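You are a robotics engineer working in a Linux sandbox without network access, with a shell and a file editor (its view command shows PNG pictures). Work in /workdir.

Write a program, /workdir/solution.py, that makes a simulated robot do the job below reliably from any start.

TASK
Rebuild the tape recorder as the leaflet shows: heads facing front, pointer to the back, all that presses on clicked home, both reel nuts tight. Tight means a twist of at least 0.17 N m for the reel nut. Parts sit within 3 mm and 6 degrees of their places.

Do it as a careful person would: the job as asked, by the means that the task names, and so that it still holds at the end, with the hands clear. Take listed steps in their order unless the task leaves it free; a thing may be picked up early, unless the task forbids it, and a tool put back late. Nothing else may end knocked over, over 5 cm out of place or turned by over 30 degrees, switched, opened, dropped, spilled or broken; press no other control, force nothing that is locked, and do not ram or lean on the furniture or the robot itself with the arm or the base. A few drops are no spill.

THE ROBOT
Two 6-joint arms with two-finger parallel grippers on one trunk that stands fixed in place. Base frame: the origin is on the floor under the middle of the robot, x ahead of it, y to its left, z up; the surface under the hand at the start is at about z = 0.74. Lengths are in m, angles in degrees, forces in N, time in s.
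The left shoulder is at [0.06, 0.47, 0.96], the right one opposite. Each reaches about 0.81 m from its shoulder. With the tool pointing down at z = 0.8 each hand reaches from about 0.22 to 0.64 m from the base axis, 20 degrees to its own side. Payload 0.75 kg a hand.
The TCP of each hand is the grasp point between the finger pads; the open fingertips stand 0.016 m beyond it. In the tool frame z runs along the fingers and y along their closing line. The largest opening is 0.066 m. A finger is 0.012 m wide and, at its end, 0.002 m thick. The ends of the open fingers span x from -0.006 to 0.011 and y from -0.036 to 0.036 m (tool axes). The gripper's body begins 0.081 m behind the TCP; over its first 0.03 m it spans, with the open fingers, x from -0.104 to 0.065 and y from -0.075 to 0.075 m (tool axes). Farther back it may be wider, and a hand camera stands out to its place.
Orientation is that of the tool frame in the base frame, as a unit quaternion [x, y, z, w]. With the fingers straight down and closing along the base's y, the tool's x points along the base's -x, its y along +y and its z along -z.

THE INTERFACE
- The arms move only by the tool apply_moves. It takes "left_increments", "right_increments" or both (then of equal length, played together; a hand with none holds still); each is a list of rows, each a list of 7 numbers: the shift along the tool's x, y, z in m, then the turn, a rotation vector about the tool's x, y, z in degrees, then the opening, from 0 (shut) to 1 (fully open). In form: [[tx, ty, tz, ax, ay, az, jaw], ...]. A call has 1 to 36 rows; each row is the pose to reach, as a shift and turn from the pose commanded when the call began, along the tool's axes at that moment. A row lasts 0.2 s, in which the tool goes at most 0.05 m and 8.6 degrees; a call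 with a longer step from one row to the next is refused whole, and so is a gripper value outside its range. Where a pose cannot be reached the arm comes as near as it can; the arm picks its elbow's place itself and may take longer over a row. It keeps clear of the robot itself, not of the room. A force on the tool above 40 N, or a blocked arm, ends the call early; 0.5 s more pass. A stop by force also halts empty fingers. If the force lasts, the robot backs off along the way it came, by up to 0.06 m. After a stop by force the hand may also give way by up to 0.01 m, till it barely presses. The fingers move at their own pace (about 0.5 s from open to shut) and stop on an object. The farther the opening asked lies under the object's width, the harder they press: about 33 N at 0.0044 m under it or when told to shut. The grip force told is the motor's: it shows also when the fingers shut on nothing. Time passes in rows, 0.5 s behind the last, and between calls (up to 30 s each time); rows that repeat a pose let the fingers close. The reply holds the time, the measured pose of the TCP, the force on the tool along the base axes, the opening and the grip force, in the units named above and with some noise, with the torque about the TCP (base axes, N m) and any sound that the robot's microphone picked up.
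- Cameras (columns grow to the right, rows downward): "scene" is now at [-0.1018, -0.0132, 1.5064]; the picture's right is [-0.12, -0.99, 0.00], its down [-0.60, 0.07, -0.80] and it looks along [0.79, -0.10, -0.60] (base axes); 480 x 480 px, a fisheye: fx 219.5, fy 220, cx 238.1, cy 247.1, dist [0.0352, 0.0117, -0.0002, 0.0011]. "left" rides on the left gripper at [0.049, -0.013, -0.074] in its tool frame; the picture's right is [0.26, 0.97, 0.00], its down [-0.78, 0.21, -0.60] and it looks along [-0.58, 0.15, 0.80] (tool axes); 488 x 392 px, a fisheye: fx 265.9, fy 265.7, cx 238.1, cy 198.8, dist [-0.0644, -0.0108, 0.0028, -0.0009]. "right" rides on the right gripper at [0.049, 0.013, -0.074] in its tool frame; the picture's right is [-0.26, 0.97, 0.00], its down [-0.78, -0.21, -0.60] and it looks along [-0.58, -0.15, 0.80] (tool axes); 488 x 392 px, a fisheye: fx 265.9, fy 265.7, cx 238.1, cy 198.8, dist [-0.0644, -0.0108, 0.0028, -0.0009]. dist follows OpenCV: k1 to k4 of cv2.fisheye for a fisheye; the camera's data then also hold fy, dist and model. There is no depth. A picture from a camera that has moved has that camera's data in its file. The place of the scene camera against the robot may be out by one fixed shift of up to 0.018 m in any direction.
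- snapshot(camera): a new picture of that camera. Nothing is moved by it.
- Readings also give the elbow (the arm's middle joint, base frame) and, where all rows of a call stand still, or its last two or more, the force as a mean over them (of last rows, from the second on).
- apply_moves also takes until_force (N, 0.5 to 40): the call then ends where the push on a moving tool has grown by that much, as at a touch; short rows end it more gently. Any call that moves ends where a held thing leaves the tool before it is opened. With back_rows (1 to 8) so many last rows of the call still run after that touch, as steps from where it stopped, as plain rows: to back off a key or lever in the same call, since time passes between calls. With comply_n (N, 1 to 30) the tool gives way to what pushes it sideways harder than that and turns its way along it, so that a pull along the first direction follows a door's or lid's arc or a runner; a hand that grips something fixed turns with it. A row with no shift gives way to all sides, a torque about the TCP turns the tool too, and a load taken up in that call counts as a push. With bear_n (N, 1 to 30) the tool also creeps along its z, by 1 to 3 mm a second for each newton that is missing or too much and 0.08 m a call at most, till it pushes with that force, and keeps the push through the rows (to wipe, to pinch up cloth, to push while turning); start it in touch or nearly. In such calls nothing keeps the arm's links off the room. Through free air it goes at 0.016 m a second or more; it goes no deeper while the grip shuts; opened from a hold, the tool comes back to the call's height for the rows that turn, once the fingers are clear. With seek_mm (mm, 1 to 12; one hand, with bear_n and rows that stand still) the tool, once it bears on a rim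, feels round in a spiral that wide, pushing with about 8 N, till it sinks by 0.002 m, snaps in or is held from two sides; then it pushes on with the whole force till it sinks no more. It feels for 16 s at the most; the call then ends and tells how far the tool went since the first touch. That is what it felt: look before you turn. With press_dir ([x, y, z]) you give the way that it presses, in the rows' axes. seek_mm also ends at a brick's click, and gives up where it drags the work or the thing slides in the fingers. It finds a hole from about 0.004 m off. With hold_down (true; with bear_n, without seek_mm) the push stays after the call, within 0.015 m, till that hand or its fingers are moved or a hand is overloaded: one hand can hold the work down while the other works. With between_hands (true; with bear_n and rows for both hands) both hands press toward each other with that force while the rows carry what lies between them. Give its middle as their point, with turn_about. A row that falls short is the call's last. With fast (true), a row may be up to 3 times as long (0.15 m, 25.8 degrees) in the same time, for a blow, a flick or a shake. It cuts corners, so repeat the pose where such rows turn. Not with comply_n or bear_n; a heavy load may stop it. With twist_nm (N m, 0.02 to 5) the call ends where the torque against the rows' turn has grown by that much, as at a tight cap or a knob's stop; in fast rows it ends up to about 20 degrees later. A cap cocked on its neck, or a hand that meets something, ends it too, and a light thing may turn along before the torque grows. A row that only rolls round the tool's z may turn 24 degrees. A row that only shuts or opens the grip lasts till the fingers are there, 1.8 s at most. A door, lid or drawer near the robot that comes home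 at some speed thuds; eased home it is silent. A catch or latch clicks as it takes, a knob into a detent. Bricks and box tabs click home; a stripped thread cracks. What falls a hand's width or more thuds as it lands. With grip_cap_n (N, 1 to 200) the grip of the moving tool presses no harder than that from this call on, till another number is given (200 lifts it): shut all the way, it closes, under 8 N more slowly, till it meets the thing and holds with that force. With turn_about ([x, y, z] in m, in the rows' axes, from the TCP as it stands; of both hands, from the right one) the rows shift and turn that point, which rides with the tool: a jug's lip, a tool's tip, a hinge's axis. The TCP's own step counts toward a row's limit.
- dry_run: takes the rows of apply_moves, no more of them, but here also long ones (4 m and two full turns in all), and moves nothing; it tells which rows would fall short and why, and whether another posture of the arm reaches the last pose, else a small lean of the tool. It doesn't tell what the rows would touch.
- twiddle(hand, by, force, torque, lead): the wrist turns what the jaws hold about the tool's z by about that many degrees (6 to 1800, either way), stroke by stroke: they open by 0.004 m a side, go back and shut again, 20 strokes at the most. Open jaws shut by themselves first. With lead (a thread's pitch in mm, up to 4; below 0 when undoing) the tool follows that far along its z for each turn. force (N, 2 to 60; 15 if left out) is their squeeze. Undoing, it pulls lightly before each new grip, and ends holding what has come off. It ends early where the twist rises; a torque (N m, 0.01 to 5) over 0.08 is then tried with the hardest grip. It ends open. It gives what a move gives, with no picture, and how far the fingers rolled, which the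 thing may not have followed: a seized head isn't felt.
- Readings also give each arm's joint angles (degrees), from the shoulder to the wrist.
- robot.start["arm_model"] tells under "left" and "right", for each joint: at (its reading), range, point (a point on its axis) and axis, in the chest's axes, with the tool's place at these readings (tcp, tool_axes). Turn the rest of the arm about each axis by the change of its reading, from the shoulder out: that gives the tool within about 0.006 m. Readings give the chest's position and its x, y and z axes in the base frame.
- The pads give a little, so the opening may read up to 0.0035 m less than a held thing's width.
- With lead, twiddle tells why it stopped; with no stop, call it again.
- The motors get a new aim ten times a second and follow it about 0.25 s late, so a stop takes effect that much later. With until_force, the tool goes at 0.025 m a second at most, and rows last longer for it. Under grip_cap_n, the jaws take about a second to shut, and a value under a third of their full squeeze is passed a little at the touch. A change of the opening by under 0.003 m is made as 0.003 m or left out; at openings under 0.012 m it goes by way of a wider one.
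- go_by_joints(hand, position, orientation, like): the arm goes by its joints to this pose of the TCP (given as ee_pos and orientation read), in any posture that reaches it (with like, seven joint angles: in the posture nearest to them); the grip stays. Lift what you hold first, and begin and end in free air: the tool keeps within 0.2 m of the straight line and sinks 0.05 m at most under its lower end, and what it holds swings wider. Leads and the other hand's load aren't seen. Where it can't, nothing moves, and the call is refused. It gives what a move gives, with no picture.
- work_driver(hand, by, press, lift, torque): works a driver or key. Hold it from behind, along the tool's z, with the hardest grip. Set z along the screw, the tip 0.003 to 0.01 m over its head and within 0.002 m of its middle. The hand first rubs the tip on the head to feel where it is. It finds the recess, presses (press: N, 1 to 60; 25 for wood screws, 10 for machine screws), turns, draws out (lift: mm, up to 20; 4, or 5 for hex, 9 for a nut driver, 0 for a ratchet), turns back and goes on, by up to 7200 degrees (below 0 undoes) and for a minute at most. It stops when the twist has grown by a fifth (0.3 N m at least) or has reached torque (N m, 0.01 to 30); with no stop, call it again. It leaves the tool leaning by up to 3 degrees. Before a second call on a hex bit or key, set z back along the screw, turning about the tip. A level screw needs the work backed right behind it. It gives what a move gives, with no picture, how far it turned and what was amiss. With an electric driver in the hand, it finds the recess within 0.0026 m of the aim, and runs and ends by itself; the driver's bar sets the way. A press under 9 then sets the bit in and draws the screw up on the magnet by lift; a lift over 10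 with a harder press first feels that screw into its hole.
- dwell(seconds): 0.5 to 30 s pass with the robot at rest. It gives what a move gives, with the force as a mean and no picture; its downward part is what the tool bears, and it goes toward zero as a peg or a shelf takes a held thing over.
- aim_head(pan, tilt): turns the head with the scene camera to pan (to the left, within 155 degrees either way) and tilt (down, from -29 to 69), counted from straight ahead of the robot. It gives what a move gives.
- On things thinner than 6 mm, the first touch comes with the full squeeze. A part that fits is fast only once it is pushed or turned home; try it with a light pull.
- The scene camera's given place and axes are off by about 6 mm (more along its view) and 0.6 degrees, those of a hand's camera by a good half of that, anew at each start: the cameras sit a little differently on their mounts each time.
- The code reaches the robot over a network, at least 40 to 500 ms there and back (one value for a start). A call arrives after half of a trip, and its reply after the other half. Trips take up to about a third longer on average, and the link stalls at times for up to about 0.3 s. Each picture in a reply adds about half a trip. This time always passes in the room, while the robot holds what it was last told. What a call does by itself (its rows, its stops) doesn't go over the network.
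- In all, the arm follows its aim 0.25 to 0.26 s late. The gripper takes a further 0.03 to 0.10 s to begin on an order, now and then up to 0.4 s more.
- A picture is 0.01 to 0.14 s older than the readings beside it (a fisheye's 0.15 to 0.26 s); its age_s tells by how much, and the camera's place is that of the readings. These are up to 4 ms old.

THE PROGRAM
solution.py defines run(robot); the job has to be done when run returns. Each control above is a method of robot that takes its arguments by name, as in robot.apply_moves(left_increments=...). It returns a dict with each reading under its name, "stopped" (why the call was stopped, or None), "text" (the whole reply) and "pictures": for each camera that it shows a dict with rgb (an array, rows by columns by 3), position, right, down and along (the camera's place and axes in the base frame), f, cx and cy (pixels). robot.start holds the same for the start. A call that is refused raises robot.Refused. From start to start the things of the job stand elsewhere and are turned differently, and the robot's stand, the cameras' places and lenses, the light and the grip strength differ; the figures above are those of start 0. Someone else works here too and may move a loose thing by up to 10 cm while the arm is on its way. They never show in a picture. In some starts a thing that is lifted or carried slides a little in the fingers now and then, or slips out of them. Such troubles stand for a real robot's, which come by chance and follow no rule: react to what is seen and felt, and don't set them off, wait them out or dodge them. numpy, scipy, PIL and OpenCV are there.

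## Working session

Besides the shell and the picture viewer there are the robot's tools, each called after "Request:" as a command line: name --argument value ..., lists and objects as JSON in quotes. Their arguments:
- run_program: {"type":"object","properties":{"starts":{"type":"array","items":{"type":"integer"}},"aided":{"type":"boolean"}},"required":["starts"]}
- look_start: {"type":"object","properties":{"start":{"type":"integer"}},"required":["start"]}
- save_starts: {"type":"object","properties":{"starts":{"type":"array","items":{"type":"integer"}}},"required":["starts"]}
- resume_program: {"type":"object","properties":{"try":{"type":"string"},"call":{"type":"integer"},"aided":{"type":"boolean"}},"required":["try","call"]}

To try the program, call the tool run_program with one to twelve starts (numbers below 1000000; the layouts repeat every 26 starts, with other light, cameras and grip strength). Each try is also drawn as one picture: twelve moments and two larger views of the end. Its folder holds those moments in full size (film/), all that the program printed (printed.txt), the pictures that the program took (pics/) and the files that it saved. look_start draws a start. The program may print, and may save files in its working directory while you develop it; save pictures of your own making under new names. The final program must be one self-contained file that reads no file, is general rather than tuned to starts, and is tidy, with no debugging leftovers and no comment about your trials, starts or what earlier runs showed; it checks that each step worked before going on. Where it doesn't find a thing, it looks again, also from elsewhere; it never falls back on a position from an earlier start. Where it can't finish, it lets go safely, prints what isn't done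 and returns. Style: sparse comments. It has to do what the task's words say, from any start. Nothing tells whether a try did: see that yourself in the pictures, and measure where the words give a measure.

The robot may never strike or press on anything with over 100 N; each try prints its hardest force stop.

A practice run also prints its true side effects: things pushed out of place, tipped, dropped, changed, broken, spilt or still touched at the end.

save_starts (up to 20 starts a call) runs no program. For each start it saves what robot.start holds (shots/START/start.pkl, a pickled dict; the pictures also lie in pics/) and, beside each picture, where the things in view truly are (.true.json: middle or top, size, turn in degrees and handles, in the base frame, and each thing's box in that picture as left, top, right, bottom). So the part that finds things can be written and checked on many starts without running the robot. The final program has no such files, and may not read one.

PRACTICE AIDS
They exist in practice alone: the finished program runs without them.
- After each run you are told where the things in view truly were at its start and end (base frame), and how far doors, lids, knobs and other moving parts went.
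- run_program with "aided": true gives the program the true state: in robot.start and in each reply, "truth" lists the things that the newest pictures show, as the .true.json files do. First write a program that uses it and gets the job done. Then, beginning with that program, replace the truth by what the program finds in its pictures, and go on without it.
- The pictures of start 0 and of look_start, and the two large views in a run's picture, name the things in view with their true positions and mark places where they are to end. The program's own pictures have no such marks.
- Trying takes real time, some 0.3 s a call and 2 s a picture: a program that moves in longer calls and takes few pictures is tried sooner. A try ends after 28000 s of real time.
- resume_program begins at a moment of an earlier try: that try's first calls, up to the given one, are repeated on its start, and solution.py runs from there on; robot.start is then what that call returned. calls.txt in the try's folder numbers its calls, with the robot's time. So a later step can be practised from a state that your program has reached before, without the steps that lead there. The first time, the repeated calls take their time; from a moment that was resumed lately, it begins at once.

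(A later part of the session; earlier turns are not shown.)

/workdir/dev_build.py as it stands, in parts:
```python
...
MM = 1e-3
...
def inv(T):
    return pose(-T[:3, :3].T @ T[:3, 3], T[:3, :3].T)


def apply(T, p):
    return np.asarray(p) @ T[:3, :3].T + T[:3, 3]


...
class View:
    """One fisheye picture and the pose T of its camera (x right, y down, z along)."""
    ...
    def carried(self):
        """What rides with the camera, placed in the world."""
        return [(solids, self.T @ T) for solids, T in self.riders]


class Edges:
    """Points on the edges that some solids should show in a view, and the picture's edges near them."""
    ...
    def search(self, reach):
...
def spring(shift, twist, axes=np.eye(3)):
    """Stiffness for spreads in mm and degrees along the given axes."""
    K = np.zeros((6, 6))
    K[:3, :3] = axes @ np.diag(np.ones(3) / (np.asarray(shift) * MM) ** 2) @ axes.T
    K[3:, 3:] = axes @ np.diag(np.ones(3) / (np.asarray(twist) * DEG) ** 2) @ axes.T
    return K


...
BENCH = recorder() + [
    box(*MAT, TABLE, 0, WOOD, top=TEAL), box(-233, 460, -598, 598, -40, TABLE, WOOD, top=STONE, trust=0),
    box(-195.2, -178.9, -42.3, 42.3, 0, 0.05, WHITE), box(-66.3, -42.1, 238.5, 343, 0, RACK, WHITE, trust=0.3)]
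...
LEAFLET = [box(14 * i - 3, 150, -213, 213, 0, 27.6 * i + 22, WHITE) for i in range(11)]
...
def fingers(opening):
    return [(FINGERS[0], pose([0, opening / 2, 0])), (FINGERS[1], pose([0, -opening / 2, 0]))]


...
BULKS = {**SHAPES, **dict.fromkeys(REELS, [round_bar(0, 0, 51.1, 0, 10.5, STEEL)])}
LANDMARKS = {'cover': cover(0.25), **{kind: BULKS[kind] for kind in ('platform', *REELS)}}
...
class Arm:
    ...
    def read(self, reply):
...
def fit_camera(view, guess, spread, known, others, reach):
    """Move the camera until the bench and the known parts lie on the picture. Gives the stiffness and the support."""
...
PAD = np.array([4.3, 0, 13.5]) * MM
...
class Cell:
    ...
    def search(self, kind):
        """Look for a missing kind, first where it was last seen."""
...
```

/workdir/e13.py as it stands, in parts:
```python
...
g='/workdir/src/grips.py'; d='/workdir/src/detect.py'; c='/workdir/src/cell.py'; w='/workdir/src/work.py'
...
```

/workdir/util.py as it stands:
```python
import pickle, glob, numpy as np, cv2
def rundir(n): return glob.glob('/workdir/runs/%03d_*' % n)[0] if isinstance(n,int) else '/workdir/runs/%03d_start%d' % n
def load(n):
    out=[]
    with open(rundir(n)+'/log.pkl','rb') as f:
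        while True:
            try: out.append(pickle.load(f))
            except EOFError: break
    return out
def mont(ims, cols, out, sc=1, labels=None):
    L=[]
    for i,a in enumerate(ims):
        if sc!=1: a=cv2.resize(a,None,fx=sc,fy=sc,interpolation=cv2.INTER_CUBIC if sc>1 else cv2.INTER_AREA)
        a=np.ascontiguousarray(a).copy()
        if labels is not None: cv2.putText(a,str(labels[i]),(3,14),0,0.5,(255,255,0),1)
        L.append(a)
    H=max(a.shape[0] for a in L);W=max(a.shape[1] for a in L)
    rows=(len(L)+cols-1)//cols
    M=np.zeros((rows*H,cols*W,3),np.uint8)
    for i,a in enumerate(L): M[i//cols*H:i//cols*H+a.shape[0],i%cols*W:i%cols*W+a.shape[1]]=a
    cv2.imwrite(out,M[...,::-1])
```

View /workdir/v/a.png

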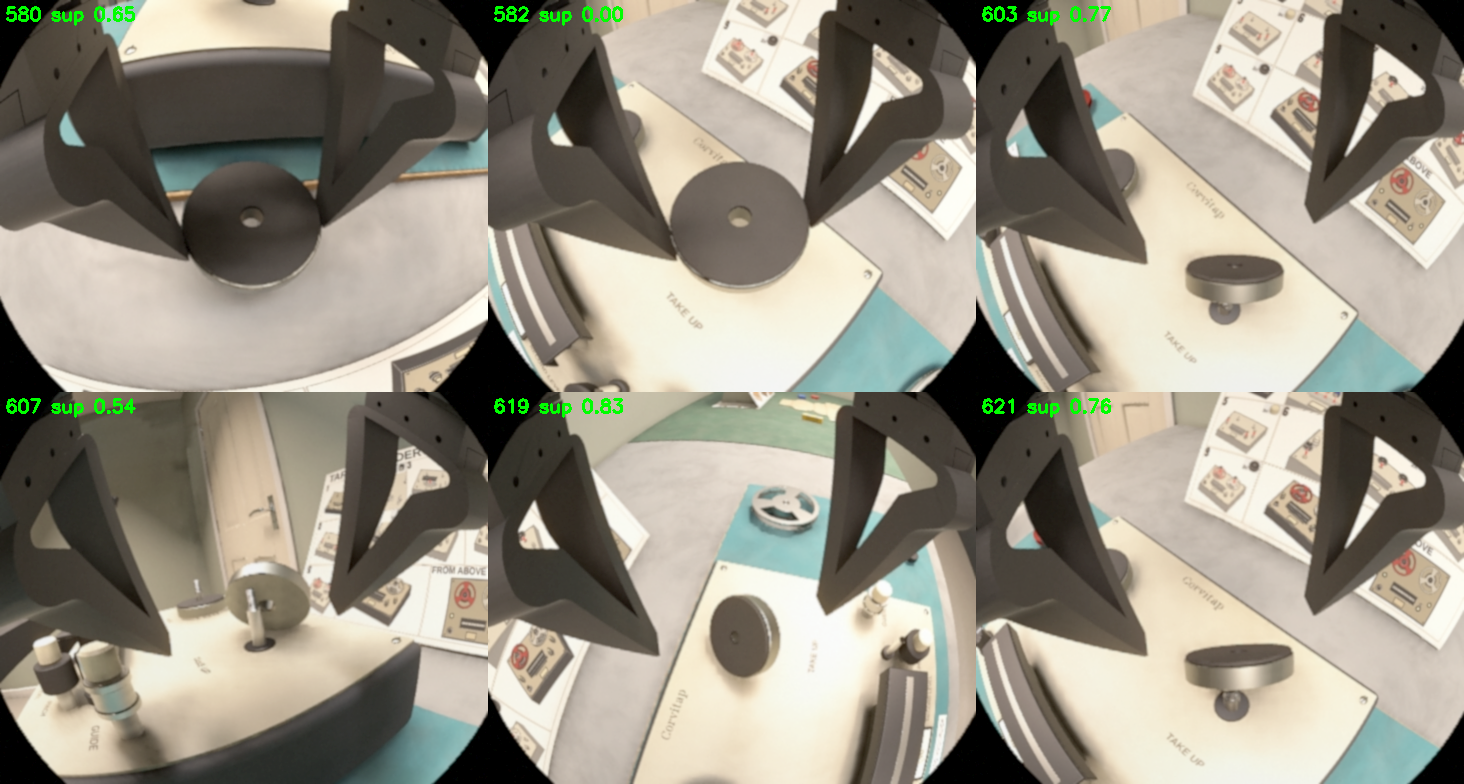

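```bash
cd /workdir && grep -h -A2 "sup 0.00" runs/021_*/out.txt runs/018_*/out.txt runs/019_*/out.txt | grep -v "^--" | cut -c1-150 | head -90; sed -n '/^class Edges/,$p' src/solids.py
```

```text
352 look l sup 0.00 corr [0. 0. 0. 0. 0. 0.]
353 t692 l travel miss [ 1.   0.2  1.5 -0.1 -0.1 -0.1] F [-1.  1. -4.] open 65.9 
354 look l sup 0.74 corr [-0.3 -2.4 -3.   0.7  0.4  0. ]
9 look l sup 0.00 corr [0. 0. 0. 0. 0. 0.]
10 t18 l travel miss [-0.5  0.8 -0.2  0.1  0.1  0.2] F [-7. -0.  0.] open 66.1 
11 look l sup 0.59 corr [ 0.5 -3.1  2.6 -0.3 -0.  -0.1]
337 look r sup 0.00 corr [0. 0. 0. 0. 0. 0.]
      sighted 0.82 [ 0.9 -0.1  0.1  0.   0.   0. ] pinch roller at [ 153.9 -299.2   -4.6] yaw -3 tilt 0 TRUE off [-0.4  0.2  0.3] yaw -152 tilt 0
340 t733 r above [ 0.1 -0.2  1.5] F [-8. -5. -1.] open 37.1 
176 look r sup 0.00 corr [0. 0. 0. 0. 0. 0.]
      sighted 0.85 [ 4.   3.3  0.3 -0.   0.   0. ] pinch roller at [ 170.7 -251.9   -4.4] yaw -1 tilt 0 TRUE off [-2.2 -3.1  0.1] yaw -64 tilt 0
177 t369 r above [ 0.6 -0.1 -1. ] F [-12.  -7.   3.] open 36.8 
182 look r sup 0.00 corr [0. 0. 0. 0. 0. 0.]
      refit 0.75 [-1.9 -0.1 -1.4 -0.2  0.2 -0.2]
183 t379 r travel miss [-1.5 -0.7  2.   0.5 -0.1  0. ] F [1. 1. 2.] open 24.8 
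254 look r sup 0.00 corr [0. 0. 0. 0. 0. 0.]
      refit 0.40 [ 1.5 -0.  -1.3  0.   0.7  0.3]
255 t554 r travel miss [ 0.6  0.  -0.7  0.1 -0.2  0.1] F [-4. -9.  2.] open 18.5 
336 look r sup 0.00 corr [0. 0. 0. 0. 0. 0.]
      sighted 0.78 [-0.  -0.6  0.1 -0.  -0.  -0. ] cap at [  15.7 -455.7   -6.6] yaw 1 tilt 0 TRUE off [0.8 0.7 0.3] yaw -110 tilt 0
338 t674 r above [-0.5  0.9 -0.4] F [ 8.  2. -2.] open 25.7 
343 look r sup 0.00 corr [0. 0. 0. 0. 0. 0.]
      refit 0.76 [ 0.7  0.1 -2.9  0.3  1.2  0.3]
344 t688 r travel miss [-1.3  2.4  5.6  0.7 -0.1  0.1] F [-3. -5.  0.] open 13.9 
389 look r sup 0.00 corr [0. 0. 0. 0. 0. 0.]
      sighted 0.80 [ 2.4 -1.2  0.5  0.  -0.   0. ] platform at [-167.5 -427.1   -4.9] yaw 1 tilt 0 TRUE off [-2.   2.1 -0.4] yaw -86 tilt 0
391 t777 r above [-0.4 -0.2 -0.4] F [-4.  0.  2.] open 65.7 
397 look r sup 0.00 corr [0. 0. 0. 0. 0. 0.]
      refit 0.77 [-0.6  0.1 -0.8  0.2 -0.1  0. ]
398 t790 r travel miss [ 0.1 -0.1 -0.4  0.3  0.1  0. ] F [-11. -10.  -1.] open 52.1 
524 look r sup 0.00 corr [0. 0. 0. 0. 0. 0.]
      found 1180 lead 589 cap at [ 203.7 -170.1   -6.6] yaw 2 tilt 0 TRUE off [-0.2  0.1  0.3] yaw -25 tilt 0
   plan cap cost 1.1 right SEAT w 15 [ 204 -170   -6] hd 10 lean +20 -> [-30 116 100] hd 45 lean +19 
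200 look r sup 0.00 corr [0. 0. 0. 0. 0. 0.]
201 t461 r travel miss [ 1.6 -0.2  2.3  0.3 -0.3  0.2] F [ 6.  1. -4.] open 66.0 
202 look r sup 0.53 corr [-0.6  1.6 -1.9 -0.6  1.1 -0. ]
401 look l sup 0.00 corr [0. 0. 0. 0. 0. 0.]
      sighted 0.70 [ 2.2  0.4  0.4  0.  -0.   0.5] knob at [158.6 266.7  -2.5] yaw -90 tilt 0 TRUE off [-2.1 -0.7  0.2] yaw -89 tilt 0
403 t897 l above [0.6 0.9 0.1] F [ 9. -3. -2.] open 33.0 
594 look r sup 0.00 corr [0. 0. 0. 0. 0. 0.]
      nut seen 0.73 dz 0.3 nut at [ 52.  -68.3 104.9] yaw -149 tilt 0 TRUE off [ 0.5  0.3 -1.2] yaw 29 tilt 0
594 t1316 r at the grasp [-1.5 -0.9  0.6] F [-15.  -8.   1.] open 33.7 
669 look r sup 0.00 corr [0. 0. 0. 0. 0. 0.]
      nut seen 0.79 dz -0.2 nut at [ 52.3 -68.7 100.4] yaw -149 tilt 0 TRUE off [ 0.2  0.7 -0.7] yaw -28 tilt 0
669 t1510 r at the grasp [-1.  -0.2 -0.4] F [-16.  -9.   0.] open 33.7 
689 look r sup 0.00 corr [0. 0. 0. 0. 0. 0.]
      nut seen 0.69 dz 0.1 nut at [ 51.8 -68.5  99.9] yaw -149 tilt 0 TRUE off [ 0.7  0.5 -0.2] yaw 150 tilt 0
691 t1555 r at the grasp [ 0.2 -0.3 -0.7] F [19. 11. -2.] open 33.2 
696 look r sup 0.00 corr [0. 0. 0. 0. 0. 0.]
      nut seen 0.72 dz -0.1 nut at [ 51.9 -68.7  99.7] yaw -149 tilt 0 TRUE off [0.6 0.7 0. ] yaw 149 tilt 0
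697 t1565 r at the grasp [-0.3  0.8 -1.2] F [18. 10. -2.] open 33.2 
233 look r sup 0.00 corr [0. 0. 0. 0. 0. 0.]
      sighted 0.83 [ 3.3  0.5  0.1  0.   0.  -0. ] guide roller at [ 160.  -331.7   -4.5] yaw -0 tilt 0 TRUE off [-3.5 -0.3  0.2] yaw -24 tilt 0
235 t467 r above [0.1 0.1 0.6] F [15.  4. -4.] open 30.0 
240 look r sup 0.00 corr [0. 0. 0. 0. 0. 0.]
      refit 0.91 [-0.5 -0.2 -3.2  0.4 -1.6  0.4]
241 t477 r travel miss [-2.9  0.4 -0.9  0.3  0.1 -0.1] F [-1. -2.  1.] open 18.9 
299 look l sup 0.00 corr [0. 0. 0. 0. 0. 0.]
      sighted 0.71 [ 0.9 -5.6  0.   0.   0.   0. ] guide roller at [-147.7  -40.2    6.9] yaw 0 tilt 0 TRUE off [-0.8 -0.8 -0.2] yaw -32 tilt 0
302 t603 l above [0.6 0.6 0.1] F [ 7. -9. -4.] open 30.0 
308 look l sup 0.00 corr [0. 0. 0. 0. 0. 0.]
      refit 0.56 [ 0.7  0.1 -0.6  0.1  0.4 -0. ]
309 t614 l travel miss [-0.8 -0.7  0.4  0.  -0.2 -0.2] F [ 0. -1.  2.] open 18.9 
381 look l sup 0.00 corr [0. 0. 0. 0. 0. 0.]
      sighted 0.78 [-2.2  0.7 -0.1 -0.   0.   0. ] cap at [-226.5 -177.4   -6.7] yaw -1 tilt 0 TRUE off [ 3.  -1.6  0.4] yaw 174 tilt 0
382 t746 l above [-0.4  0.3 -0.2] F [ 1. -1.  3.] open 25.9 
481 look l sup 0.00 corr [0. 0. 0. 0. 0. 0.]
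482 t931 l travel miss [-0.3 -0.7 -0.4  0.2  0.1 -0.1] F [ 5. -7. -2.] open 65.9 
483 look l sup 0.75 corr [-1.  -0.6  0.6  0.3  0.2  0.9]
599 look r sup 0.00 corr [0. 0. 0. 0. 0. 0.]
602 t1164 r above [2.3 0.4 5.2] F [11.  7. -2.] open 32.9 
603 t1166 r at the grasp [ 0.5 -0.6 -0.3] F [-1. -0.  3.] open 32.9 
628 look r sup 0.00 corr [0. 0. 0. 0. 0. 0.]
      nut seen 0.64 dz -2.6 nut at [ 52.3 -70.7 102.1] yaw -154 tilt 0 TRUE off [0.2 2.7 2.6] yaw 22 tilt 0
629 t1220 r at the grasp [0.6 0.6 1.1] F [16. 11. -2.] open 33.7 
654 look r sup 0.00 corr [0. 0. 0. 0. 0. 0.]
      nut seen 0.65 dz -1.2 nut at [ 52.2 -70.8 101.1] yaw -154 tilt 0 TRUE off [0.3 2.8 2.6] yaw -22 tilt 0
654 t1273 r at the grasp [ 1.  -0.8 -0. ] F [-15.  -8.   2.] open 33.7 
679 look r sup 0.00 corr [0. 0. 0. 0. 0. 0.]
      nut seen 0.64 dz -0.8 nut at [ 52.3 -70.6  99.8] yaw -154 tilt 0 TRUE off [0.2 2.6 1.9] yaw -86 tilt 0
679 t1324 r at the grasp [ 0.4 -1.5 -1.2] F [-13.  -8.   2.] open 32.9 
704 look r sup 0.00 corr [0. 0. 0. 0. 0. 0.]
      nut seen 0.74 dz -1.1 nut at [ 52.2 -70.7  98.6] yaw -154 tilt 0 TRUE off [0.3 2.7 2.1] yaw -130 tilt 0
704 t1377 r at the grasp [ 0.4 -0.3 -0.3] F [-15.  -7.   1.] open 32.9 
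729 look r sup 0.00 corr [0. 0. 0. 0. 0. 0.]
      nut seen 0.69 dz -2.0 nut at [ 52.4 -70.8  97.6] yaw -154 tilt 0 TRUE off [1.1 2.8 2.1] yaw -179 tilt 0
729 t1429 r at the grasp [ 1.4 -0.7 -0.8] F [-15.  -8.   1.] open 32.9 
738 look r sup 0.00 corr [0. 0. 0. 0. 0. 0.]
      nut seen 0.70 dz -2.3 nut at [ 52.5 -70.8  97.4] yaw -154 tilt 1 TRUE off [1.  2.8 2.3] yaw 67 tilt 0
740 t1450 r at the grasp [ 0.4  0.  -1. ] F [-2. -1.  3.] open 32.9 
class Edges:
    """Points on the edges that some solids should show in a view, and the picture's edges near them."""

    def __init__(self, view, sought, others, reach, spacing=3.0, keen=False):
        self.view, self.keen = view, keen
        eye = view.T[:3, 3]
        a, b, trust = [], [], []
        for solids, T in sought:
            o = (eye - T[:3, 3]) @ T[:3, :3]
            for s in solids:
                front = (s.normals @ o > s.offsets)[s.faces]
                shown = np.flatnonzero(((front[:, 0] != front[:, 1]) | (front[:, 0] & s.sharp)) & (s.trust > 0))
                ends = apply(T, s.points)[s.ends[shown]]
                a.append(ends[:, 0])
                b.append(ends[:, 1])
                trust.append(np.full(len(shown), s.trust))
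        a, b, trust = (np.concatenate(v) for v in (a, b, trust))
        along = unit(b - a)
        nearest = a + along * np.clip(((eye - a) * along).sum(1), 0, np.linalg.norm(b - a, axis=1))[:, None]
        pixels = np.linalg.norm(b - a, axis=1) / np.linalg.norm(nearest - eye, axis=1) * view.f[0]
        count = np.clip(np.ceil(pixels / spacing), 1, 400).astype(int)
        e = np.repeat(np.arange(len(a)), count)
        part = (np.arange(len(e)) - np.repeat(np.cumsum(count) - count, count) + 0.5) / count[e]
        points = a[e] + (b - a)[e] * part[:, None]
        uv = view.project(points)
        step = (view.project(points + along[e] * 1e-4) - uv) * 1e4 * (np.linalg.norm(b - a, axis=1) / count)[e, None]
        keep = view.inside(uv)
        e, points, uv, step = e[keep], points[keep], uv[keep], step[keep]
        normal = unit(step[:, ::-1] * [1, -1])
        n = len(uv)
        rays = view.rays(np.vstack([uv, uv - 1.2 * normal, uv + 1.2 * normal]))
        depth, steep, paint, owner = (a.reshape(3, n) for a in cast(eye, rays, sought + others))
        colour, depth = PAINTS[paint, :3] * np.exp(-0.7 * steep[..., None]), np.minimum(depth, 9)
        distance = np.linalg.norm(points - eye, axis=1)
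        change = colour[2] - colour[1]
        vague = ((paint[1:] >= STEEL) | (owner[1:] < 0)).any(0)
        hidden = (depth[0] < distance - 0.0012) | ((owner[1:] >= len(sought)) & (depth[1:] < distance - 0.01)).any(0)
        flush = np.abs(depth[1] - depth[2]) < 0.004
        contrast = np.linalg.norm(change, axis=1)
        vague |= keen & (contrast < 12)
        keep = ~hidden & ((contrast > 12) | (vague & ~flush))
        self.points, self.uv, self.normal = points[keep], uv[keep], normal[keep]
        self.weight = (trust[e] * np.minimum(np.linalg.norm(step, axis=1) / 3, 1) * np.where(vague, 0.5, 1))[keep]
        self.change, self.vague = change[keep], vague[keep]
        self.search(reach)

    def search(self, reach):
        if not len(self.uv):
            self.offset = self.strength = np.zeros((0, 1))
            return
        s = np.arange(-reach - 2, reach + 3.0)
        line = self.uv[:, None] + s[:, None] * self.normal[:, None]
        side = self.normal[:, None, ::-1] * [0.8, -0.8]
        left, middle, right = (self.view.sample(line + side * k * (1.5 if self.keen else 1)) for k in (-1, 0, 1))
        profile = (left + middle + right) / 3
        slope = (profile[:, 2:] - profile[:, :-2]) / 2
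        signed, size = (slope * unit(self.change)[:, None]).sum(2), np.linalg.norm(slope, axis=2)
        r = size if self.keen else np.where(self.vague[:, None], size, signed)
        before, peak, after = r[:, :-2], r[:, 1:-1], r[:, 2:]
        found = (peak > before) & (peak >= after) & self.view.inside(line[:, 2:-2], 2)
        self.offset = s[2:-2] + np.clip(0.5 * (after - before) / np.maximum(2 * peak - before - after, 1e-6), -1, 1)
        if self.keen:
            # Shade and glare upset the colours: take any edge that runs the right way.
            clear = np.maximum(peak ** 2 - 0.52 * ((left - right)[:, 2:-2] ** 2).sum(2), 0)
            due = 2.5 + 0.025 * profile[:, 2:-2].mean(2)
            self.strength = found * clear / (clear + due ** 2) * np.where(self.vague[:, None] | (signed[:, 1:-1] > 0), 1, 0.7)
        else:
            due = np.where(self.vague, 20, np.clip(0.2 * np.linalg.norm(self.change, axis=1), 6, 30))
            self.strength = found * (peak > 2.5) * np.minimum(peak / due[:, None], 1) ** 2

    def pull(self, moved, width):
        """For points moved along their normals: where the nearby picture edges lie, and how much they count."""
        w = self.strength * np.exp(-0.5 * ((self.offset - moved[:, None]) / width) ** 2)
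        total = w.sum(1)
        return (w * self.offset).sum(1) / (total + 1e-9), self.weight * total / (total + 0.1)

    def support(self, width=1.0):
        """The weight of the edges that the picture bears out."""
        return float(self.weight @ (self.strength * np.exp(-0.5 * (self.offset / width) ** 2)).max(1, initial=0))

    def slopes(self, pivot):
        """Pixels along the normal for a nudge of the points about the pivot."""
        g = np.stack([((self.view.project(self.points + 1e-5 * d) - self.uv) * self.normal).sum(1) for d in np.eye(3)], 1)
        return np.c_[g, np.cross(self.points - pivot, g)] * 1e5


def best_nudge(edge_sets, pivot, stiffness, home, widths):
    """The nudge about the pivot that lays the edges on the pictures, held toward `home` by `stiffness`."""
    slopes = [e.slopes(pivot) for e in edge_sets]
    d = np.zeros(6)
    for width in widths:
        H, g = stiffness.copy(), stiffness @ home
        for e, J in zip(edge_sets, slopes):
            aim, w = e.pull(J @ d, width)
            w = w / max(1.0, (width / 2) ** 2)
            H += J.T @ (J * w[:, None])
            g += J.T @ (w * aim)
        d = np.linalg.solve(H, g)
    return d, H


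def spring(shift, twist, axes=np.eye(3)):
    """Stiffness for spreads in mm and degrees along the given axes."""
    K = np.zeros((6, 6))
    K[:3, :3] = axes @ np.diag(np.ones(3) / (np.asarray(shift) * MM) ** 2) @ axes.T
    K[3:, 3:] = axes @ np.diag(np.ones(3) / (np.asarray(twist) * DEG) ** 2) @ axes.T
    return K
```

```bash
cd /workdir && cat > t_24.py <<'E'
# collect views that failed to locate
from lib import *
import glob
out=[]
for d in sorted(glob.glob('runs/01[89]_start*')+glob.glob('runs/021_start*')):
    if 'sup 0.00' not in open(d+'/out.txt').read(): continue
    run,s=int(d[5:8]),int(d.split('start')[1]); last=None; O=None
    for n,name,kw,res in load((run,s)):
        if name=='snapshot': pic=res['pictures'][kw['camera']]; truth=res.get('truth')
        if name=='view' and res['support']==0: out.append((run,s,n,pic,res,truth))
pickle.dump(out,open('failed.pkl','wb')); print(len(out))
E
timeout 500 python t_24.py; cat > t_25.py <<'E'
from lib import *
from multiprocessing import Pool
F=pickle.load(open('failed.pkl','rb'))
def prep(rec):
    run,s,n,pic,info,truth=rec
    v=View(pic); v.T=info['T'].copy(); v.riders=[(a,inv(info['mount'])@T) for a,T in fingers(info['opening'])]
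    parts=info['parts']
    if info['held']:
        k,T=info['held']; v.riders.append((BULKS[k],inv(v.T)@T))
    fitted=[(k,T) for k,T in parts if T[2,3]>.068 and T[2,2]>.99]
    others=[(LEAFLET,info['leaflet'])]+[(BULKS[k],T) for k,T in parts]
    marks=[(LANDMARKS[k],T) for k,T in fitted if k in LANDMARKS]
    return v,marks,others
def one(i):
    run,s,n,pic,info,truth=F[i]; v,marks,others=prep(F[i]); g=v.T.copy(); line='%d %d %d %d %-8s tcp %s'%(i,run,s,n,info['held'] and info['held'][0][:8],(apply(info['tool'],PAD)/MM).round().astype(int))
    for reach,sp in ((8,(2,.5)),(24,(4,1))):
        v.T=g.copy(); _,sup=fit_camera(v,g,np.linalg.inv(spring(*sp)),marks,others,reach)
        e=Edges(v,[(BENCH,np.eye(4))]+marks,others+v.carried(),4)
        line+=' | %.2f w%3.0f %s'%(sup,e.weight.sum(),((apply(v.T@inv(info['mount']),PAD)-apply(info['tool'],PAD))/MM).round(1))
    return line
if __name__=='__main__':
    with Pool(2) as P:
        for r in P.imap(one,range(len(F))): print(r,flush=True)
E
timeout 500 python t_25.py
```

```text
64
0 18 235 267 None     tcp [ 141 -227   63] | 0.49 w395 [ 1.  -1.2 -3.3] | 0.51 w394 [ 1.3 -2.2 -2.2]
1 18 236 293 None     tcp [-174  -35   69] | 0.49 w1221 [ 1.1 -0.  -0.9] | 0.47 w1223 [ 1.3  0.1 -1.1]
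2 18 236 295 None     tcp [-174  -34   71] | 0.47 w1225 [ 1.   0.3 -0.4] | 0.46 w1227 [ 1.2  0.4 -0.7]
3 18 236 496 None     tcp [ 167 -205   58] | 0.33 w417 [-3.   1.6 -2. ] | 0.76 w409 [-6.9 10.6 -7.3]
4 18 236 498 None     tcp [ 165 -203   56] | 0.50 w417 [-2.6 -1.8 -0.8] | 0.82 w413 [-6.   7.7 -6.4]
5 18 236 511 platform tcp [ 51 -68 121] | 0.46 w363 [-0.7  0.6  0.9] | 0.45 w362 [-0.7  0.6  0.9]
6 18 236 522 None     tcp [ 55 -68 114] | 0.49 w626 [0.1 1.1 0.8] | 0.49 w626 [0.1 1.1 0.8]
7 18 236 635 None     tcp [ 52 -69 106] | 0.45 w460 [ 0.3 -0.1 -0.6] | 0.45 w459 [ 0.3 -0.2 -0.7]
8 18 236 660 None     tcp [ 53 -69 106] | 0.45 w456 [ 0.3 -0.  -0.8] | 0.45 w457 [ 0.4 -0.1 -0.9]
9 18 236 685 None     tcp [ 52 -68 104] | 0.48 w462 [ 0.2 -0.1 -0.5] | 0.48 w462 [ 0.2 -0.1 -0.5]
10 18 236 710 None     tcp [ 52 -68 103] | 0.48 w466 [-0.  -0.3 -0.6] | 0.48 w466 [-0.  -0.3 -0.6]
11 18 236 723 None     tcp [ 52 -71 100] | 0.49 w473 [-0.1 -0.1 -0.8] | 0.49 w473 [-0.1 -0.1 -0.8]
12 18 236 730 None     tcp [ 52 -70  99] | 0.47 w471 [-0.  -0.3 -0.5] | 0.47 w472 [-0.  -0.3 -0.5]
13 18 236 737 None     tcp [ 52 -68 100] | 0.49 w474 [ 0.1 -0.1 -0.5] | 0.49 w474 [ 0.1 -0.2 -0.5]
14 18 236 767 None     tcp [-183  -37   72] | 0.48 w1189 [ 1.8 -0.4 -2.1] | 0.49 w1188 [ 1.8 -0.5 -2.1]
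15 18 236 769 None     tcp [-183  -36   72] | 0.45 w1186 [ 1.5 -0.3 -1.9] | 0.45 w1186 [ 1.4 -0.3 -2. ]
16 18 237 608 None     tcp [ 53 -69 105] | 0.51 w410 [-0.1 -0.2  0.2] | 0.51 w410 [-0.1 -0.2  0.2]
17 18 244 334 None     tcp [ -14 -412   30] | 0.38 w233 [ 7.   1.9 -8. ] | 0.56 w231 [ 14.4   3.7 -14.9]
18 18 244 340 guide ro tcp [ -12 -413   31] | 0.50 w197 [ 4.8  0.6 -7.2] | 0.43 w195 [  4.9   2.6 -10.8]
19 18 247 9 None     tcp [-222  427  126] | 0.42 w238 [ 2.5 -5.5 -4.1] | 0.42 w237 [ 4.5 -5.5 -9.8]
20 18 251 233 None     tcp [-207 -243   58] | 0.37 w324 [-0.3  1.1  2.1] | 0.65 w323 [-1.7  2.5  2.6]
21 18 251 235 None     tcp [-207 -243   58] | 0.42 w324 [-0.7  0.9  1.7] | 0.64 w324 [-1.8  1.7  1.6]
22 18 251 237 None     tcp [-207 -242   59] | 0.39 w325 [-0.2  1.1  2.2] | 0.71 w325 [-1.6  2.6  2.9]
23 18 251 239 None     tcp [-206 -243   59] | 0.35 w325 [-0.3  1.2  2.1] | 0.63 w325 [-1.6  2.9  3.2]
24 18 251 253 None     tcp [-209 -243   58] | 0.42 w323 [-0.1  0.6  0.2] | 0.42 w325 [-0.5  1.7  1.8]
25 18 251 429 None     tcp [-209 -279   34] | 0.52 w282 [ 2.1 -4.7 -7.2] | 0.59 w272 [  4.8 -15.  -14.6]
26 18 251 437 guide ro tcp [-211 -283   29] | 0.45 w205 [ 2.7 -6.1 -7.3] | 0.56 w192 [  6.6 -17.3 -15.9]
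27 18 251 529 None     tcp [ 168 -230   26] | 0.27 w152 [-0.4  0.3  7.3] | 0.31 w156 [-2.1 -0.3  8.5]
28 21 320 352 None     tcp [145 236  48] | 0.50 w418 [-0.3 -4.8 -4.6] | 0.50 w418 [-0.5 -5.9 -5.6]
29 21 325 9 None     tcp [-222  425  132] | 0.40 w245 [ 1.9 -5.2 -3.5] | 0.42 w244 [ 3.3 -5.6 -8.8]
30 21 325 337 None     tcp [ 152 -303   30] | 0.38 w109 [-0.4 -1.5  1. ] | 0.83 w111 [-3.3 -4.9  3.9]
31 21 328 176 None     tcp [ 169 -252   31] | 0.54 w187 [-1.4 -1.9  9.5] | 0.69 w190 [-3.4 -3.9 14.1]
32 21 328 182 pinch ro tcp [ 168 -251   22] | 0.48 w134 [-1.9 -3.1  3.5] | 0.62 w143 [-3.3 -0.4  9.9]
33 21 329 254 guide ro tcp [-207 -279   32] | 0.44 w245 [-0.1 -0.9 -0.2] | 0.77 w215 [  5.5 -14.5 -16.2]
34 21 331 336 None     tcp [  16 -454   31] | 0.41 w219 [ 3.3  0.6 -8.4] | 0.37 w216 [-5.1 -0.7 11.4]
35 21 331 343 cap      tcp [  15 -456   28] | 0.44 w160 [ 0.5 -0.3 -2.1] | 0.68 w159 [  5.9   2.1 -15.4]
36 21 331 389 None     tcp [-169 -427   30] | 0.53 w209 [ 2.5  2.5 -8.9] | 0.66 w219 [  7.6   5.2 -17.2]
37 21 331 397 platform tcp [-167 -428   25] | 0.47 w137 [ 1.1  1.3 -4.5] | 0.54 w148 [ 2.9  0.7 -8.5]
38 21 332 524 None     tcp [ 182 -215   33] | 0.39 w 74 [-0.9  0.2  0.6] | 0.18 w 72 [-1.1  1.7 -0.8]
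39 21 334 200 None     tcp [ 161 -283   50] | 0.34 w386 [-0.7  1.3 -0.7] | 0.37 w384 [-1.4  6.2  1.5]
40 21 334 401 None     tcp [155 267  31] | 0.36 w167 [-1.9 -1.3  0.4] | 0.52 w164 [-4.4 -0.8 -6.1]
41 21 334 594 None     tcp [ 51 -69 107] | 0.50 w454 [-0.  -0.1 -0.5] | 0.47 w456 [-0.1  0.3 -1.4]
42 21 334 669 None     tcp [ 51 -68 102] | 0.49 w467 [-0.2 -0.1 -0.1] | 0.48 w470 [-0.5  0.3 -0.9]
43 21 334 689 None     tcp [ 50 -67  99] | 0.50 w469 [ 0.2  0.1 -0.2] | 0.49 w470 [ 0.2  0.1 -0.3]
44 21 334 696 None     tcp [ 51 -67  99] | 0.48 w468 [ 0.2  0.3 -0. ] | 0.47 w470 [ 0.1  0.4 -0.3]
45 21 337 233 None     tcp [ 160 -332   30] | 0.24 w130 [-2.6 -0.8  2.2] | 0.29 w124 [-5.1 -0.3 -0.3]
46 21 337 240 guide ro tcp [ 161 -330   29] | 0.34 w 74 [-3.   0.2  1. ] | 0.43 w 74 [-5.4 -0.1  0.3]
47 21 337 299 None     tcp [-150  -35   43] | 0.45 w822 [-1.1  0.2  0.5] | 0.44 w823 [-1.   0.2  0.5]
48 21 337 308 guide ro tcp [-149  -41   38] | 0.46 w512 [-1.1 -0.4  0.5] | 0.46 w512 [-1.1 -0.4  0.5]
49 21 337 381 None     tcp [-223 -176   31] | 0.88 w280 [ 3.4 -0.5  2.3] | 0.97 w281 [ 4.7 -0.7  3.4]
50 21 337 481 None     tcp [-181   38   70] | 0.49 w1221 [ 0.7 -0.3 -0.9] | 0.49 w1222 [ 0.8 -0.3 -1. ]
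51 21 337 599 None     tcp [ 52 -67 136] | 0.47 w320 [0.1 3.3 2.3] | 0.51 w317 [0.1 3.6 2.3]
52 21 337 628 None     tcp [ 54 -69 106] | 0.23 w448 [-0.1 -1.4 -0.4] | 0.30 w446 [ 1.1  2.9 -3.5]
53 21 337 654 None     tcp [ 53 -69 104] | 0.23 w449 [-0.3 -1.7  0.2] | 0.30 w444 [ 0.5  3.6 -4.8]
54 21 337 679 None     tcp [ 53 -69 101] | 0.20 w465 [-0.6 -2.1  0.8] | 0.47 w444 [0.3 3.7 1.8]
55 21 337 704 None     tcp [ 53 -68 101] | 0.22 w451 [-0.2 -2.   0.7] | 0.33 w448 [ 1.3  3.6 -4.4]
56 21 337 729 None     tcp [ 54 -69 101] | 0.21 w450 [-0.5 -2.   0.7] | 0.49 w449 [0.2 3.6 1.9]
57 21 337 738 None     tcp [ 52 -70  97] | 0.20 w468 [ 0.1 -0.7 -0.3] | 0.44 w454 [0.1 4.2 0.3]
58 21 337 745 None     tcp [ 53 -69  97] | 0.18 w457 [ 0.6 -0.3 -0.4] | 0.50 w450 [-0.5  3.6  1.8]
59 21 337 751 None     tcp [ 53 -69  97] | 0.20 w466 [-1.2 -1.2  0.6] | 0.41 w453 [ 0.4  4.2 -0.1]
60 21 337 781 None     tcp [-181  -94   74] | 0.48 w967 [ 1.1  0.8 -2. ] | 0.49 w966 [ 1.1  0.7 -2.1]
61 21 337 796 nut      tcp [-157  -98   41] | 0.46 w407 [0.2 0.  0.4] | 0.46 w406 [0.2 0.  0.4]
62 21 358 463 None     tcp [137 -73  54] | 0.18 w183 [2.3 0.2 1.1] | 1.00 w181 [ 5.  -0.1  2.7]
63 21 358 582 platform tcp [ 48 -73 120] | 0.53 w373 [5.8 1.7 0.8] | 0.75 w372 [6.2 1.7 1. ]
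```

```bash
cd /workdir && cat > t_26.py <<'E'
import glob,re,collections,numpy as np
R=collections.defaultdict(list)
for d in sorted(glob.glob('runs/01[689]_start*')+glob.glob('runs/021_start*')):
    last=None
    for i,l in enumerate(open(d+'/out.txt')):
        m=re.search(r' peck ([a-z ]+) aim',l)
        if m: kind=m.group(1); last=None
        m=re.search(r' [lr] (down|wiggle) \[([^\]]*)\]',l)
        if m: last=[float(x) for x in m.group(2).split()]
        if last and ('MOUNTED' in l or 'Trying again' in l):
            R[kind].append((np.hypot(*last[:2]),last[2],'MOUNTED' in l,d[5:],i)); last=None
for k,v in R.items():
    v.sort(reverse=True); print(k,len(v),'median %.1f'%v[len(v)//2][0],' | '.join('%.1f z%.0f %s %s:%d'%(a,z,'ok' if ok else 'BAD',d.replace('_start','/'),i) for a,z,ok,d,i in v[:4]))
    print('     bad:',[(round(a,1),z,d,i) for a,z,ok,d,i in v if not ok], ' high:',[(round(a,1),z) for a,z,ok,d,i in sorted(v,key=lambda e:-e[1])[:5]])
E
python t_26.py; grep -n -B45 -A22 "silver reel does not go" runs/021_start325/out.txt | cut -c1-170 | sed -n 1,90p
```

```text
black head 37 median 1.7 2.7 z4 ok 021/358:89 | 2.6 z4 BAD 016/167:97 | 2.5 z3 ok 021/321:90 | 2.5 z4 ok 016/171:81
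     bad: [(np.float64(2.6), 3.6, '016_start167', 97)]  high: [(np.float64(1.8), 5.4), (np.float64(1.1), 5.1), (np.float64(1.1), 4.6), (np.float64(0.7), 4.5), (np.float64(0.6), 4.5)]
red head 36 median 1.1 2.7 z4 ok 021/358:152 | 2.7 z4 ok 016/171:111 | 2.4 z4 ok 016/168:118 | 2.1 z5 ok 018/239:222
     bad: []  high: [(np.float64(0.9), 6.0), (np.float64(0.4), 5.1), (np.float64(2.1), 5.0), (np.float64(1.9), 5.0), (np.float64(1.6), 5.0)]
blue head 37 median 1.6 2.9 z7 ok 018/239:357 | 2.7 z7 BAD 018/239:252 | 2.6 z5 ok 016/162:164 | 2.1 z4 ok 021/321:154
     bad: [(np.float64(2.7), 6.7, '018_start239', 252)]  high: [(np.float64(2.9), 7.1), (np.float64(2.7), 6.7), (np.float64(1.6), 5.3), (np.float64(1.3), 5.2), (np.float64(0.8), 5.0)]
cover 36 median 1.4 2.7 z3 ok 021/321:179 | 2.4 z4 ok 021/358:224 | 2.4 z1 ok 021/325:303 | 2.2 z4 ok 016/167:276
     bad: []  high: [(np.float64(2.4), 4.5), (np.float64(1.4), 4.0), (np.float64(2.2), 3.6), (np.float64(1.8), 3.4), (np.float64(1.4), 3.4)]
pinch roller 35 median 1.3 3.2 z-0 ok 016/167:313 | 2.6 z11 ok 021/325:337 | 2.5 z0 ok 021/314:230 | 2.3 z-0 ok 021/328:200
     bad: []  high: [(np.float64(2.6), 10.7), (np.float64(1.1), 2.2), (np.float64(1.4), 2.1), (np.float64(1.2), 1.7), (np.float64(1.9), 1.4)]
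guide roller 72 median 0.9 2.7 z2 ok 018/234:226 | 2.4 z0 ok 016/168:258 | 2.4 z-0 ok 021/337:241 | 2.2 z1 ok 016/171:240
     bad: []  high: [(np.float64(2.2), 3.4), (np.float64(2.0), 2.6), (np.float64(1.3), 1.8), (np.float64(1.1), 1.8), (np.float64(2.7), 1.5)]
cap 108 median 0.9 4.0 z-1 ok 021/337:378 | 3.2 z0 ok 016/168:375 | 3.0 z-1 ok 021/317:443 | 2.9 z3 ok 021/321:281
     bad: []  high: [(np.float64(2.8), 3.4), (np.float64(0.6), 3.3), (np.float64(0.4), 3.2), (np.float64(2.9), 3.1), (np.float64(0.9), 2.9)]
knob 35 median 1.1 3.0 z1 ok 016/168:408 | 2.3 z1 ok 016/167:488 | 2.2 z1 ok 021/321:376 | 2.2 z1 ok 018/247:369
     bad: []  high: [(np.float64(1.2), 2.9), (np.float64(1.1), 1.9), (np.float64(0.7), 1.9), (np.float64(1.3), 1.7), (np.float64(0.9), 1.6)]
platform 76 median 1.4 11.3 z18 BAD 021/358:571 | 5.6 z11 ok 018/237:424 | 4.4 z10 ok 018/243:374 | 3.8 z2 ok 016/165:367
     bad: [(np.float64(11.3), 18.3, '021_start358', 571)]  high: [(np.float64(11.3), 18.3), (np.float64(2.8), 13.5), (np.float64(1.0), 12.2), (np.float64(5.6), 10.7), (np.float64(1.2), 10.4)]
silver reel 34 median 1.5 2.9 z2 ok 021/314:525 | 2.8 z1 ok 021/329:513 | 2.6 z2 ok 021/328:498 | 2.5 z0 ok 021/325:670
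     bad: []  high: [(np.float64(2.3), 2.6), (np.float64(2.6), 2.4), (np.float64(1.4), 2.2), (np.float64(2.9), 2.1), (np.float64(1.2), 2.0)]
nut 66 median 1.5 3.1 z0 ok 018/247:613 | 3.1 z2 ok 016/160:932 | 2.8 z1 ok 016/162:646 | 2.8 z0 ok 018/235:509
     bad: [(np.float64(2.0), -0.0, '016_start174', 467)]  high: [(np.float64(2.3), 2.2), (np.float64(3.1), 1.7), (np.float64(0.9), 1.5), (np.float64(0.8), 1.2), (np.float64(2.8), 1.0)]
red reel 34 median 1.3 3.2 z-0 ok 018/235:455 | 2.7 z0 ok 016/162:449 | 2.4 z9 ok 021/314:499 | 2.3 z1 ok 016/168:481
     bad: []  high: [(np.float64(2.4), 8.9), (np.float64(1.6), 2.6), (np.float64(1.6), 2.2), (np.float64(0.4), 2.1), (np.float64(2.2), 1.7)]
588-634 t1280 r peck silver reel aim [0. 0.] level 0.0 landed [1.7 1.8 1.7] F [2. 1. 6.] open 37.6 
589-635 t1282 r peck silver reel aim [-0.5 -0.5] level 1.2 landed [0.1 1.6 1.7] F [2. 2. 6.] open 37.6 
590-636 t1285 r peck silver reel aim [-0.6 -1.3] level 1.6 landed [0.8 0.8 1.6] F [0. 2. 6.] open 37.6 
591-637 t1287 r peck silver reel aim [-1.  -1.8] level 1.7 landed [0.6 0.7 1.5] F [-7. -7.  6.] open 37.6 
592-638 t1289 r peck silver reel aim [-1.5 -2.2] level 1.6 landed [-0.7  0.2  1.4] F [0. 1. 6.] open 37.6 
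593-639 t1292 r peck silver reel aim [-0.7 -2.6] level 1.6 landed [ 2.4 -1.6  1.5] F [4. 5. 7.] open 37.6 
594-640 t1294 r peck silver reel aim [-1.4 -2.4] level 1.6 landed [0.9 0.9 1.6] F [4. 4. 6.] open 37.6 
595-641 t1296 r peck silver reel aim [-1.8 -3.1] level 1.6 landed [ 0.3 -1.6  1.5] F [1. 2. 6.] open 37.6 
596-642 t1298 r peck silver reel aim [-1.9 -2.4] level 1.6 landed [-0.2 -1.2  1.7] F [2. 1. 6.] open 37.6 
597-647 look r sup 0.80 corr [-0.   0.3 -0.1 -0.   0.   0. ]
598-      refit 0.18 [ 1.9 -0.   1.9 -0.8  2.9  0.2]
599-      over silver reel at [ 52.  -70.5 119.5] yaw -30 tilt 0 TRUE off [ 9.5  5.5 -0.8] yaw -47 tilt 2
600-650 t1308 r peck silver reel aim [-0.2  0.2] level 1.7 landed [1.4 1.5 1.7] F [-2. -2.  6.] open 37.6 
601-651 t1310 r peck silver reel aim [-0.7 -0.1] level 1.7 landed [1.9 0.9 1.7] F [ 0. -0.  6.] open 37.6 
602-652 t1312 r peck silver reel aim [-1.7 -0.6] level 1.7 landed [0.9 1.5 1.5] F [-3. -3.  6.] open 37.6 
603-653 t1314 r peck silver reel aim [-2.1 -1. ] level 1.7 landed [ 1.7 -0.3  1.4] F [4. 4. 7.] open 37.6 
604-654 t1317 r peck silver reel aim [-2.7 -0.9] level 1.6 landed [-0.9 -0.1  1.6] F [-2. -2.  6.] open 37.6 
605-655 t1319 r peck silver reel aim [-1.9 -0.7] level 1.6 landed [-0.1  1.2  1.6] F [0. 1. 6.] open 37.6 
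606-656 t1321 r peck silver reel aim [-1.8 -1.4] level 1.6 landed [ 1.1 -0.2  1.3] F [-5. -4.  5.] open 37.6 
607-657 t1323 r peck silver reel aim [-2.3 -1.5] level 1.6 landed [0.6 1.  1.5] F [5. 6. 6.] open 37.6 
608-658 t1326 r peck silver reel aim [-2.4 -2.1] level 1.6 landed [0.3 1.  1.5] F [4. 6. 8.] open 37.6 
609-662 look r sup 0.82 corr [ 0.1 -0.3 -0.3  0.   0.   0. ]
610-      refit 0.18 [ 2.3  0.3  1.6 -0.7  2.   1.1]
611-      over silver reel at [ 53.  -71.8 120.2] yaw -30 tilt 0 TRUE off [ 9.5  4.8 -0.5] yaw -48 tilt 2
612-664 t1333 r peck silver reel aim [-0.2  0.2] level 1.6 landed [1.6 3.6 1.3] F [3. 4. 6.] open 37.6 
613-665 t1335 r peck silver reel aim [-0.8 -0.7] level 1.5 landed [2.1 2.  1.5] F [6. 6. 7.] open 37.6 
614-666 t1338 r peck silver reel aim [-1.5 -1.3] level 1.5 landed [1.2 0.5 1.1] F [2. 4. 7.] open 37.6 
615-667 t1340 r peck silver reel aim [-1.9 -1.4] level 1.5 landed [-0.  -0.3  1.4] F [-7. -7.  6.] open 37.6 
616-668 t1342 r peck silver reel aim [-2.  -0.5] level 1.5 landed [0.4 1.4 1.4] F [2. 2. 6.] open 37.6 
617-669 t1344 r peck silver reel aim [-2.9 -1.3] level 1.5 landed [-1.5  0.4  1.1] F [-1.  0.  5.] open 37.6 
618-670 t1346 r peck silver reel aim [-2.3 -1.4] level 1.5 landed [-0.1  1.4  1.4] F [2. 2. 6.] open 37.6 
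619-671 t1349 r peck silver reel aim [-2.9 -2.2] level 1.5 landed [0.5 0.3 1.4] F [5. 6. 7.] open 37.6 
620-672 t1351 r peck silver reel aim [-3.4 -2.6] level 1.5 landed [-1.2 -1.2  1. ] F [-1. -1.  6.] open 37.6 
621-675 look r sup 0.81 corr [-0.  -0.   0.2 -0.   0.   0. ]
622-      refit 0.19 [ 2.2  0.1  1.8 -1.1  2.5  1.1]
623-      over silver reel at [ 52.6 -70.5 120. ] yaw -30 tilt 0 TRUE off [ 9.9  5.5 -0.3] yaw -47 tilt 2
624-677 t1357 r peck silver reel aim [-0.2  0.2] level 1.7 landed [2.3 1.5 1.7] F [2. 3. 6.] open 37.6 
625-678 t1359 r peck silver reel aim [-1.  -0.1] level 1.7 landed [-0.2  2.5  1.5] F [-5. -5.  5.] open 37.6 
626-679 t1362 r peck silver reel aim [-1.  -0.8] level 1.7 landed [1.4 2.2 1.5] F [4. 5. 7.] open 37.6 
627-680 t1364 r peck silver reel aim [-1.5 -1.4] level 1.7 landed [1.2 0.6 1.5] F [5. 4. 8.] open 37.6 
628-681 t1366 r peck silver reel aim [-2.2 -1.5] level 1.7 landed [-0.2  0.7  1.5] F [-1. -2.  5.] open 37.6 
629-682 t1368 r peck silver reel aim [-2.5 -2.1] level 1.7 landed [ 1.4 -0.5  1.4] F [6. 6. 8.] open 37.6 
630-683 t1371 r peck silver reel aim [-3.2 -2. ] level 1.6 landed [-0.9 -0.   1.4] F [-0. -2.  7.] open 37.6 
631-684 t1373 r peck silver reel aim [-2.7 -2.4] level 1.6 landed [-0.4 -0.8  1.7] F [-1.  0.  5.] open 37.6 
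632-685 t1375 r peck silver reel aim [-2.1 -1.5] level 1.6 landed [-0.5 -0.7  1.6] F [-4. -3.  6.] open 37.6 
633:Trying again: the silver reel does not go onto its post.
634-691 t1393 r travel miss [ 0.3 -1.  -2.1 -0.   0.1 -0.1] F [-0.  0.  3.] open 37.6 
635-692 look r sup 0.89 corr [-0.5  0.   0.1 -0.   0.  -0. ]
636-      refit 0.22 [ 1.8 -0.   2.1 -0.2  3.9  1.3]
637-695 t1398 r set down [2.6 1.1 2.2] F [-2. -2.  8.] open 37.6 
638-700 t1405 r travel miss [ 1.   1.1  0.7 -0.1 -0.7  0.1] F [-7. -1.  2.] open 65.7 
639-701 look r sup 0.94 corr [-1.1 -0.6  0.4 -0.2 -0.2 -0. ]
640-702 t1410 r travel miss [0.6 1.8 1.8 0.2 0.2 0. ] F [-10.  -8.   0.] open 65.7 
641-703 look r sup 0.83 corr [ 2.5 -0.9  0.6  0.2 -0.1  0. ]
642-      found 38367 lead 38367 silver reel at [ -13.7 -201.     5.3] yaw 3 tilt 0 TRUE off [ 1.2  0.  -0.6] yaw 3 tilt 0
643-   plan silver reel cost 3.0 right SEAT w 44 [ -15 -203    6] hd -117 lean -34 -> [ 50 -69  88] hd -150 lean -35 
644-704 t1428 r travel miss [-0.6  0.2  0.1  0.3  0.  -0.4] F [0. 1. 3.] open 65.7 
645-705 look r sup 0.80 corr [-2.5  1.8 -0.9 -0.1  0.1  0. ]
646-      sighted 0.77 [ 0.   0.5  0.3 -0.   0.  -0.1] silver reel at [ -13.7 -200.5    5.5] yaw 3 tilt 0 TRUE off [ 1.2 -0.5 -0.8] yaw 3 tilt 0
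647-708 t1432 r above [ 0.5 -0.   1.2] F [-3. -2. -1.] open 54.7 
648-709 t1434 r at the grasp [ 0.8 -0.   0.6] F [-4. -3.  4.] open 54.7 
649-Trying again: the part slipped out of the fingers.
650-717 t1445 r travel miss [-0.6  0.6 -0.2 -0.1 -0.1 -0.1] F [-7. -3.  2.] open 66.1 
651-718 look r sup 0.77 corr [ 0.9 -0.2 -0.  -0.1  0.1  0. ]
652-719 t1450 r travel miss [-0.5 -0.5  1.   0.1  0.2 -0.4] F [1. 0. 4.] open 66.1 
653-720 look r sup 0.89 corr [ 1.3 -1.6  0.6  0.2 -0.3 -0.1]
654-      found 38432 lead 38432 silver reel at [ -13.6 -207.2    5.3] yaw 4 tilt 0 TRUE off [ 1.1  0.2 -0.6] yaw 4 tilt 0
655-   plan silver reel cost 3.0 right SEAT w 44 [ -15 -209    6] hd -115 lean -35 -> [ 50 -69  88] hd -150 lean -35 
```

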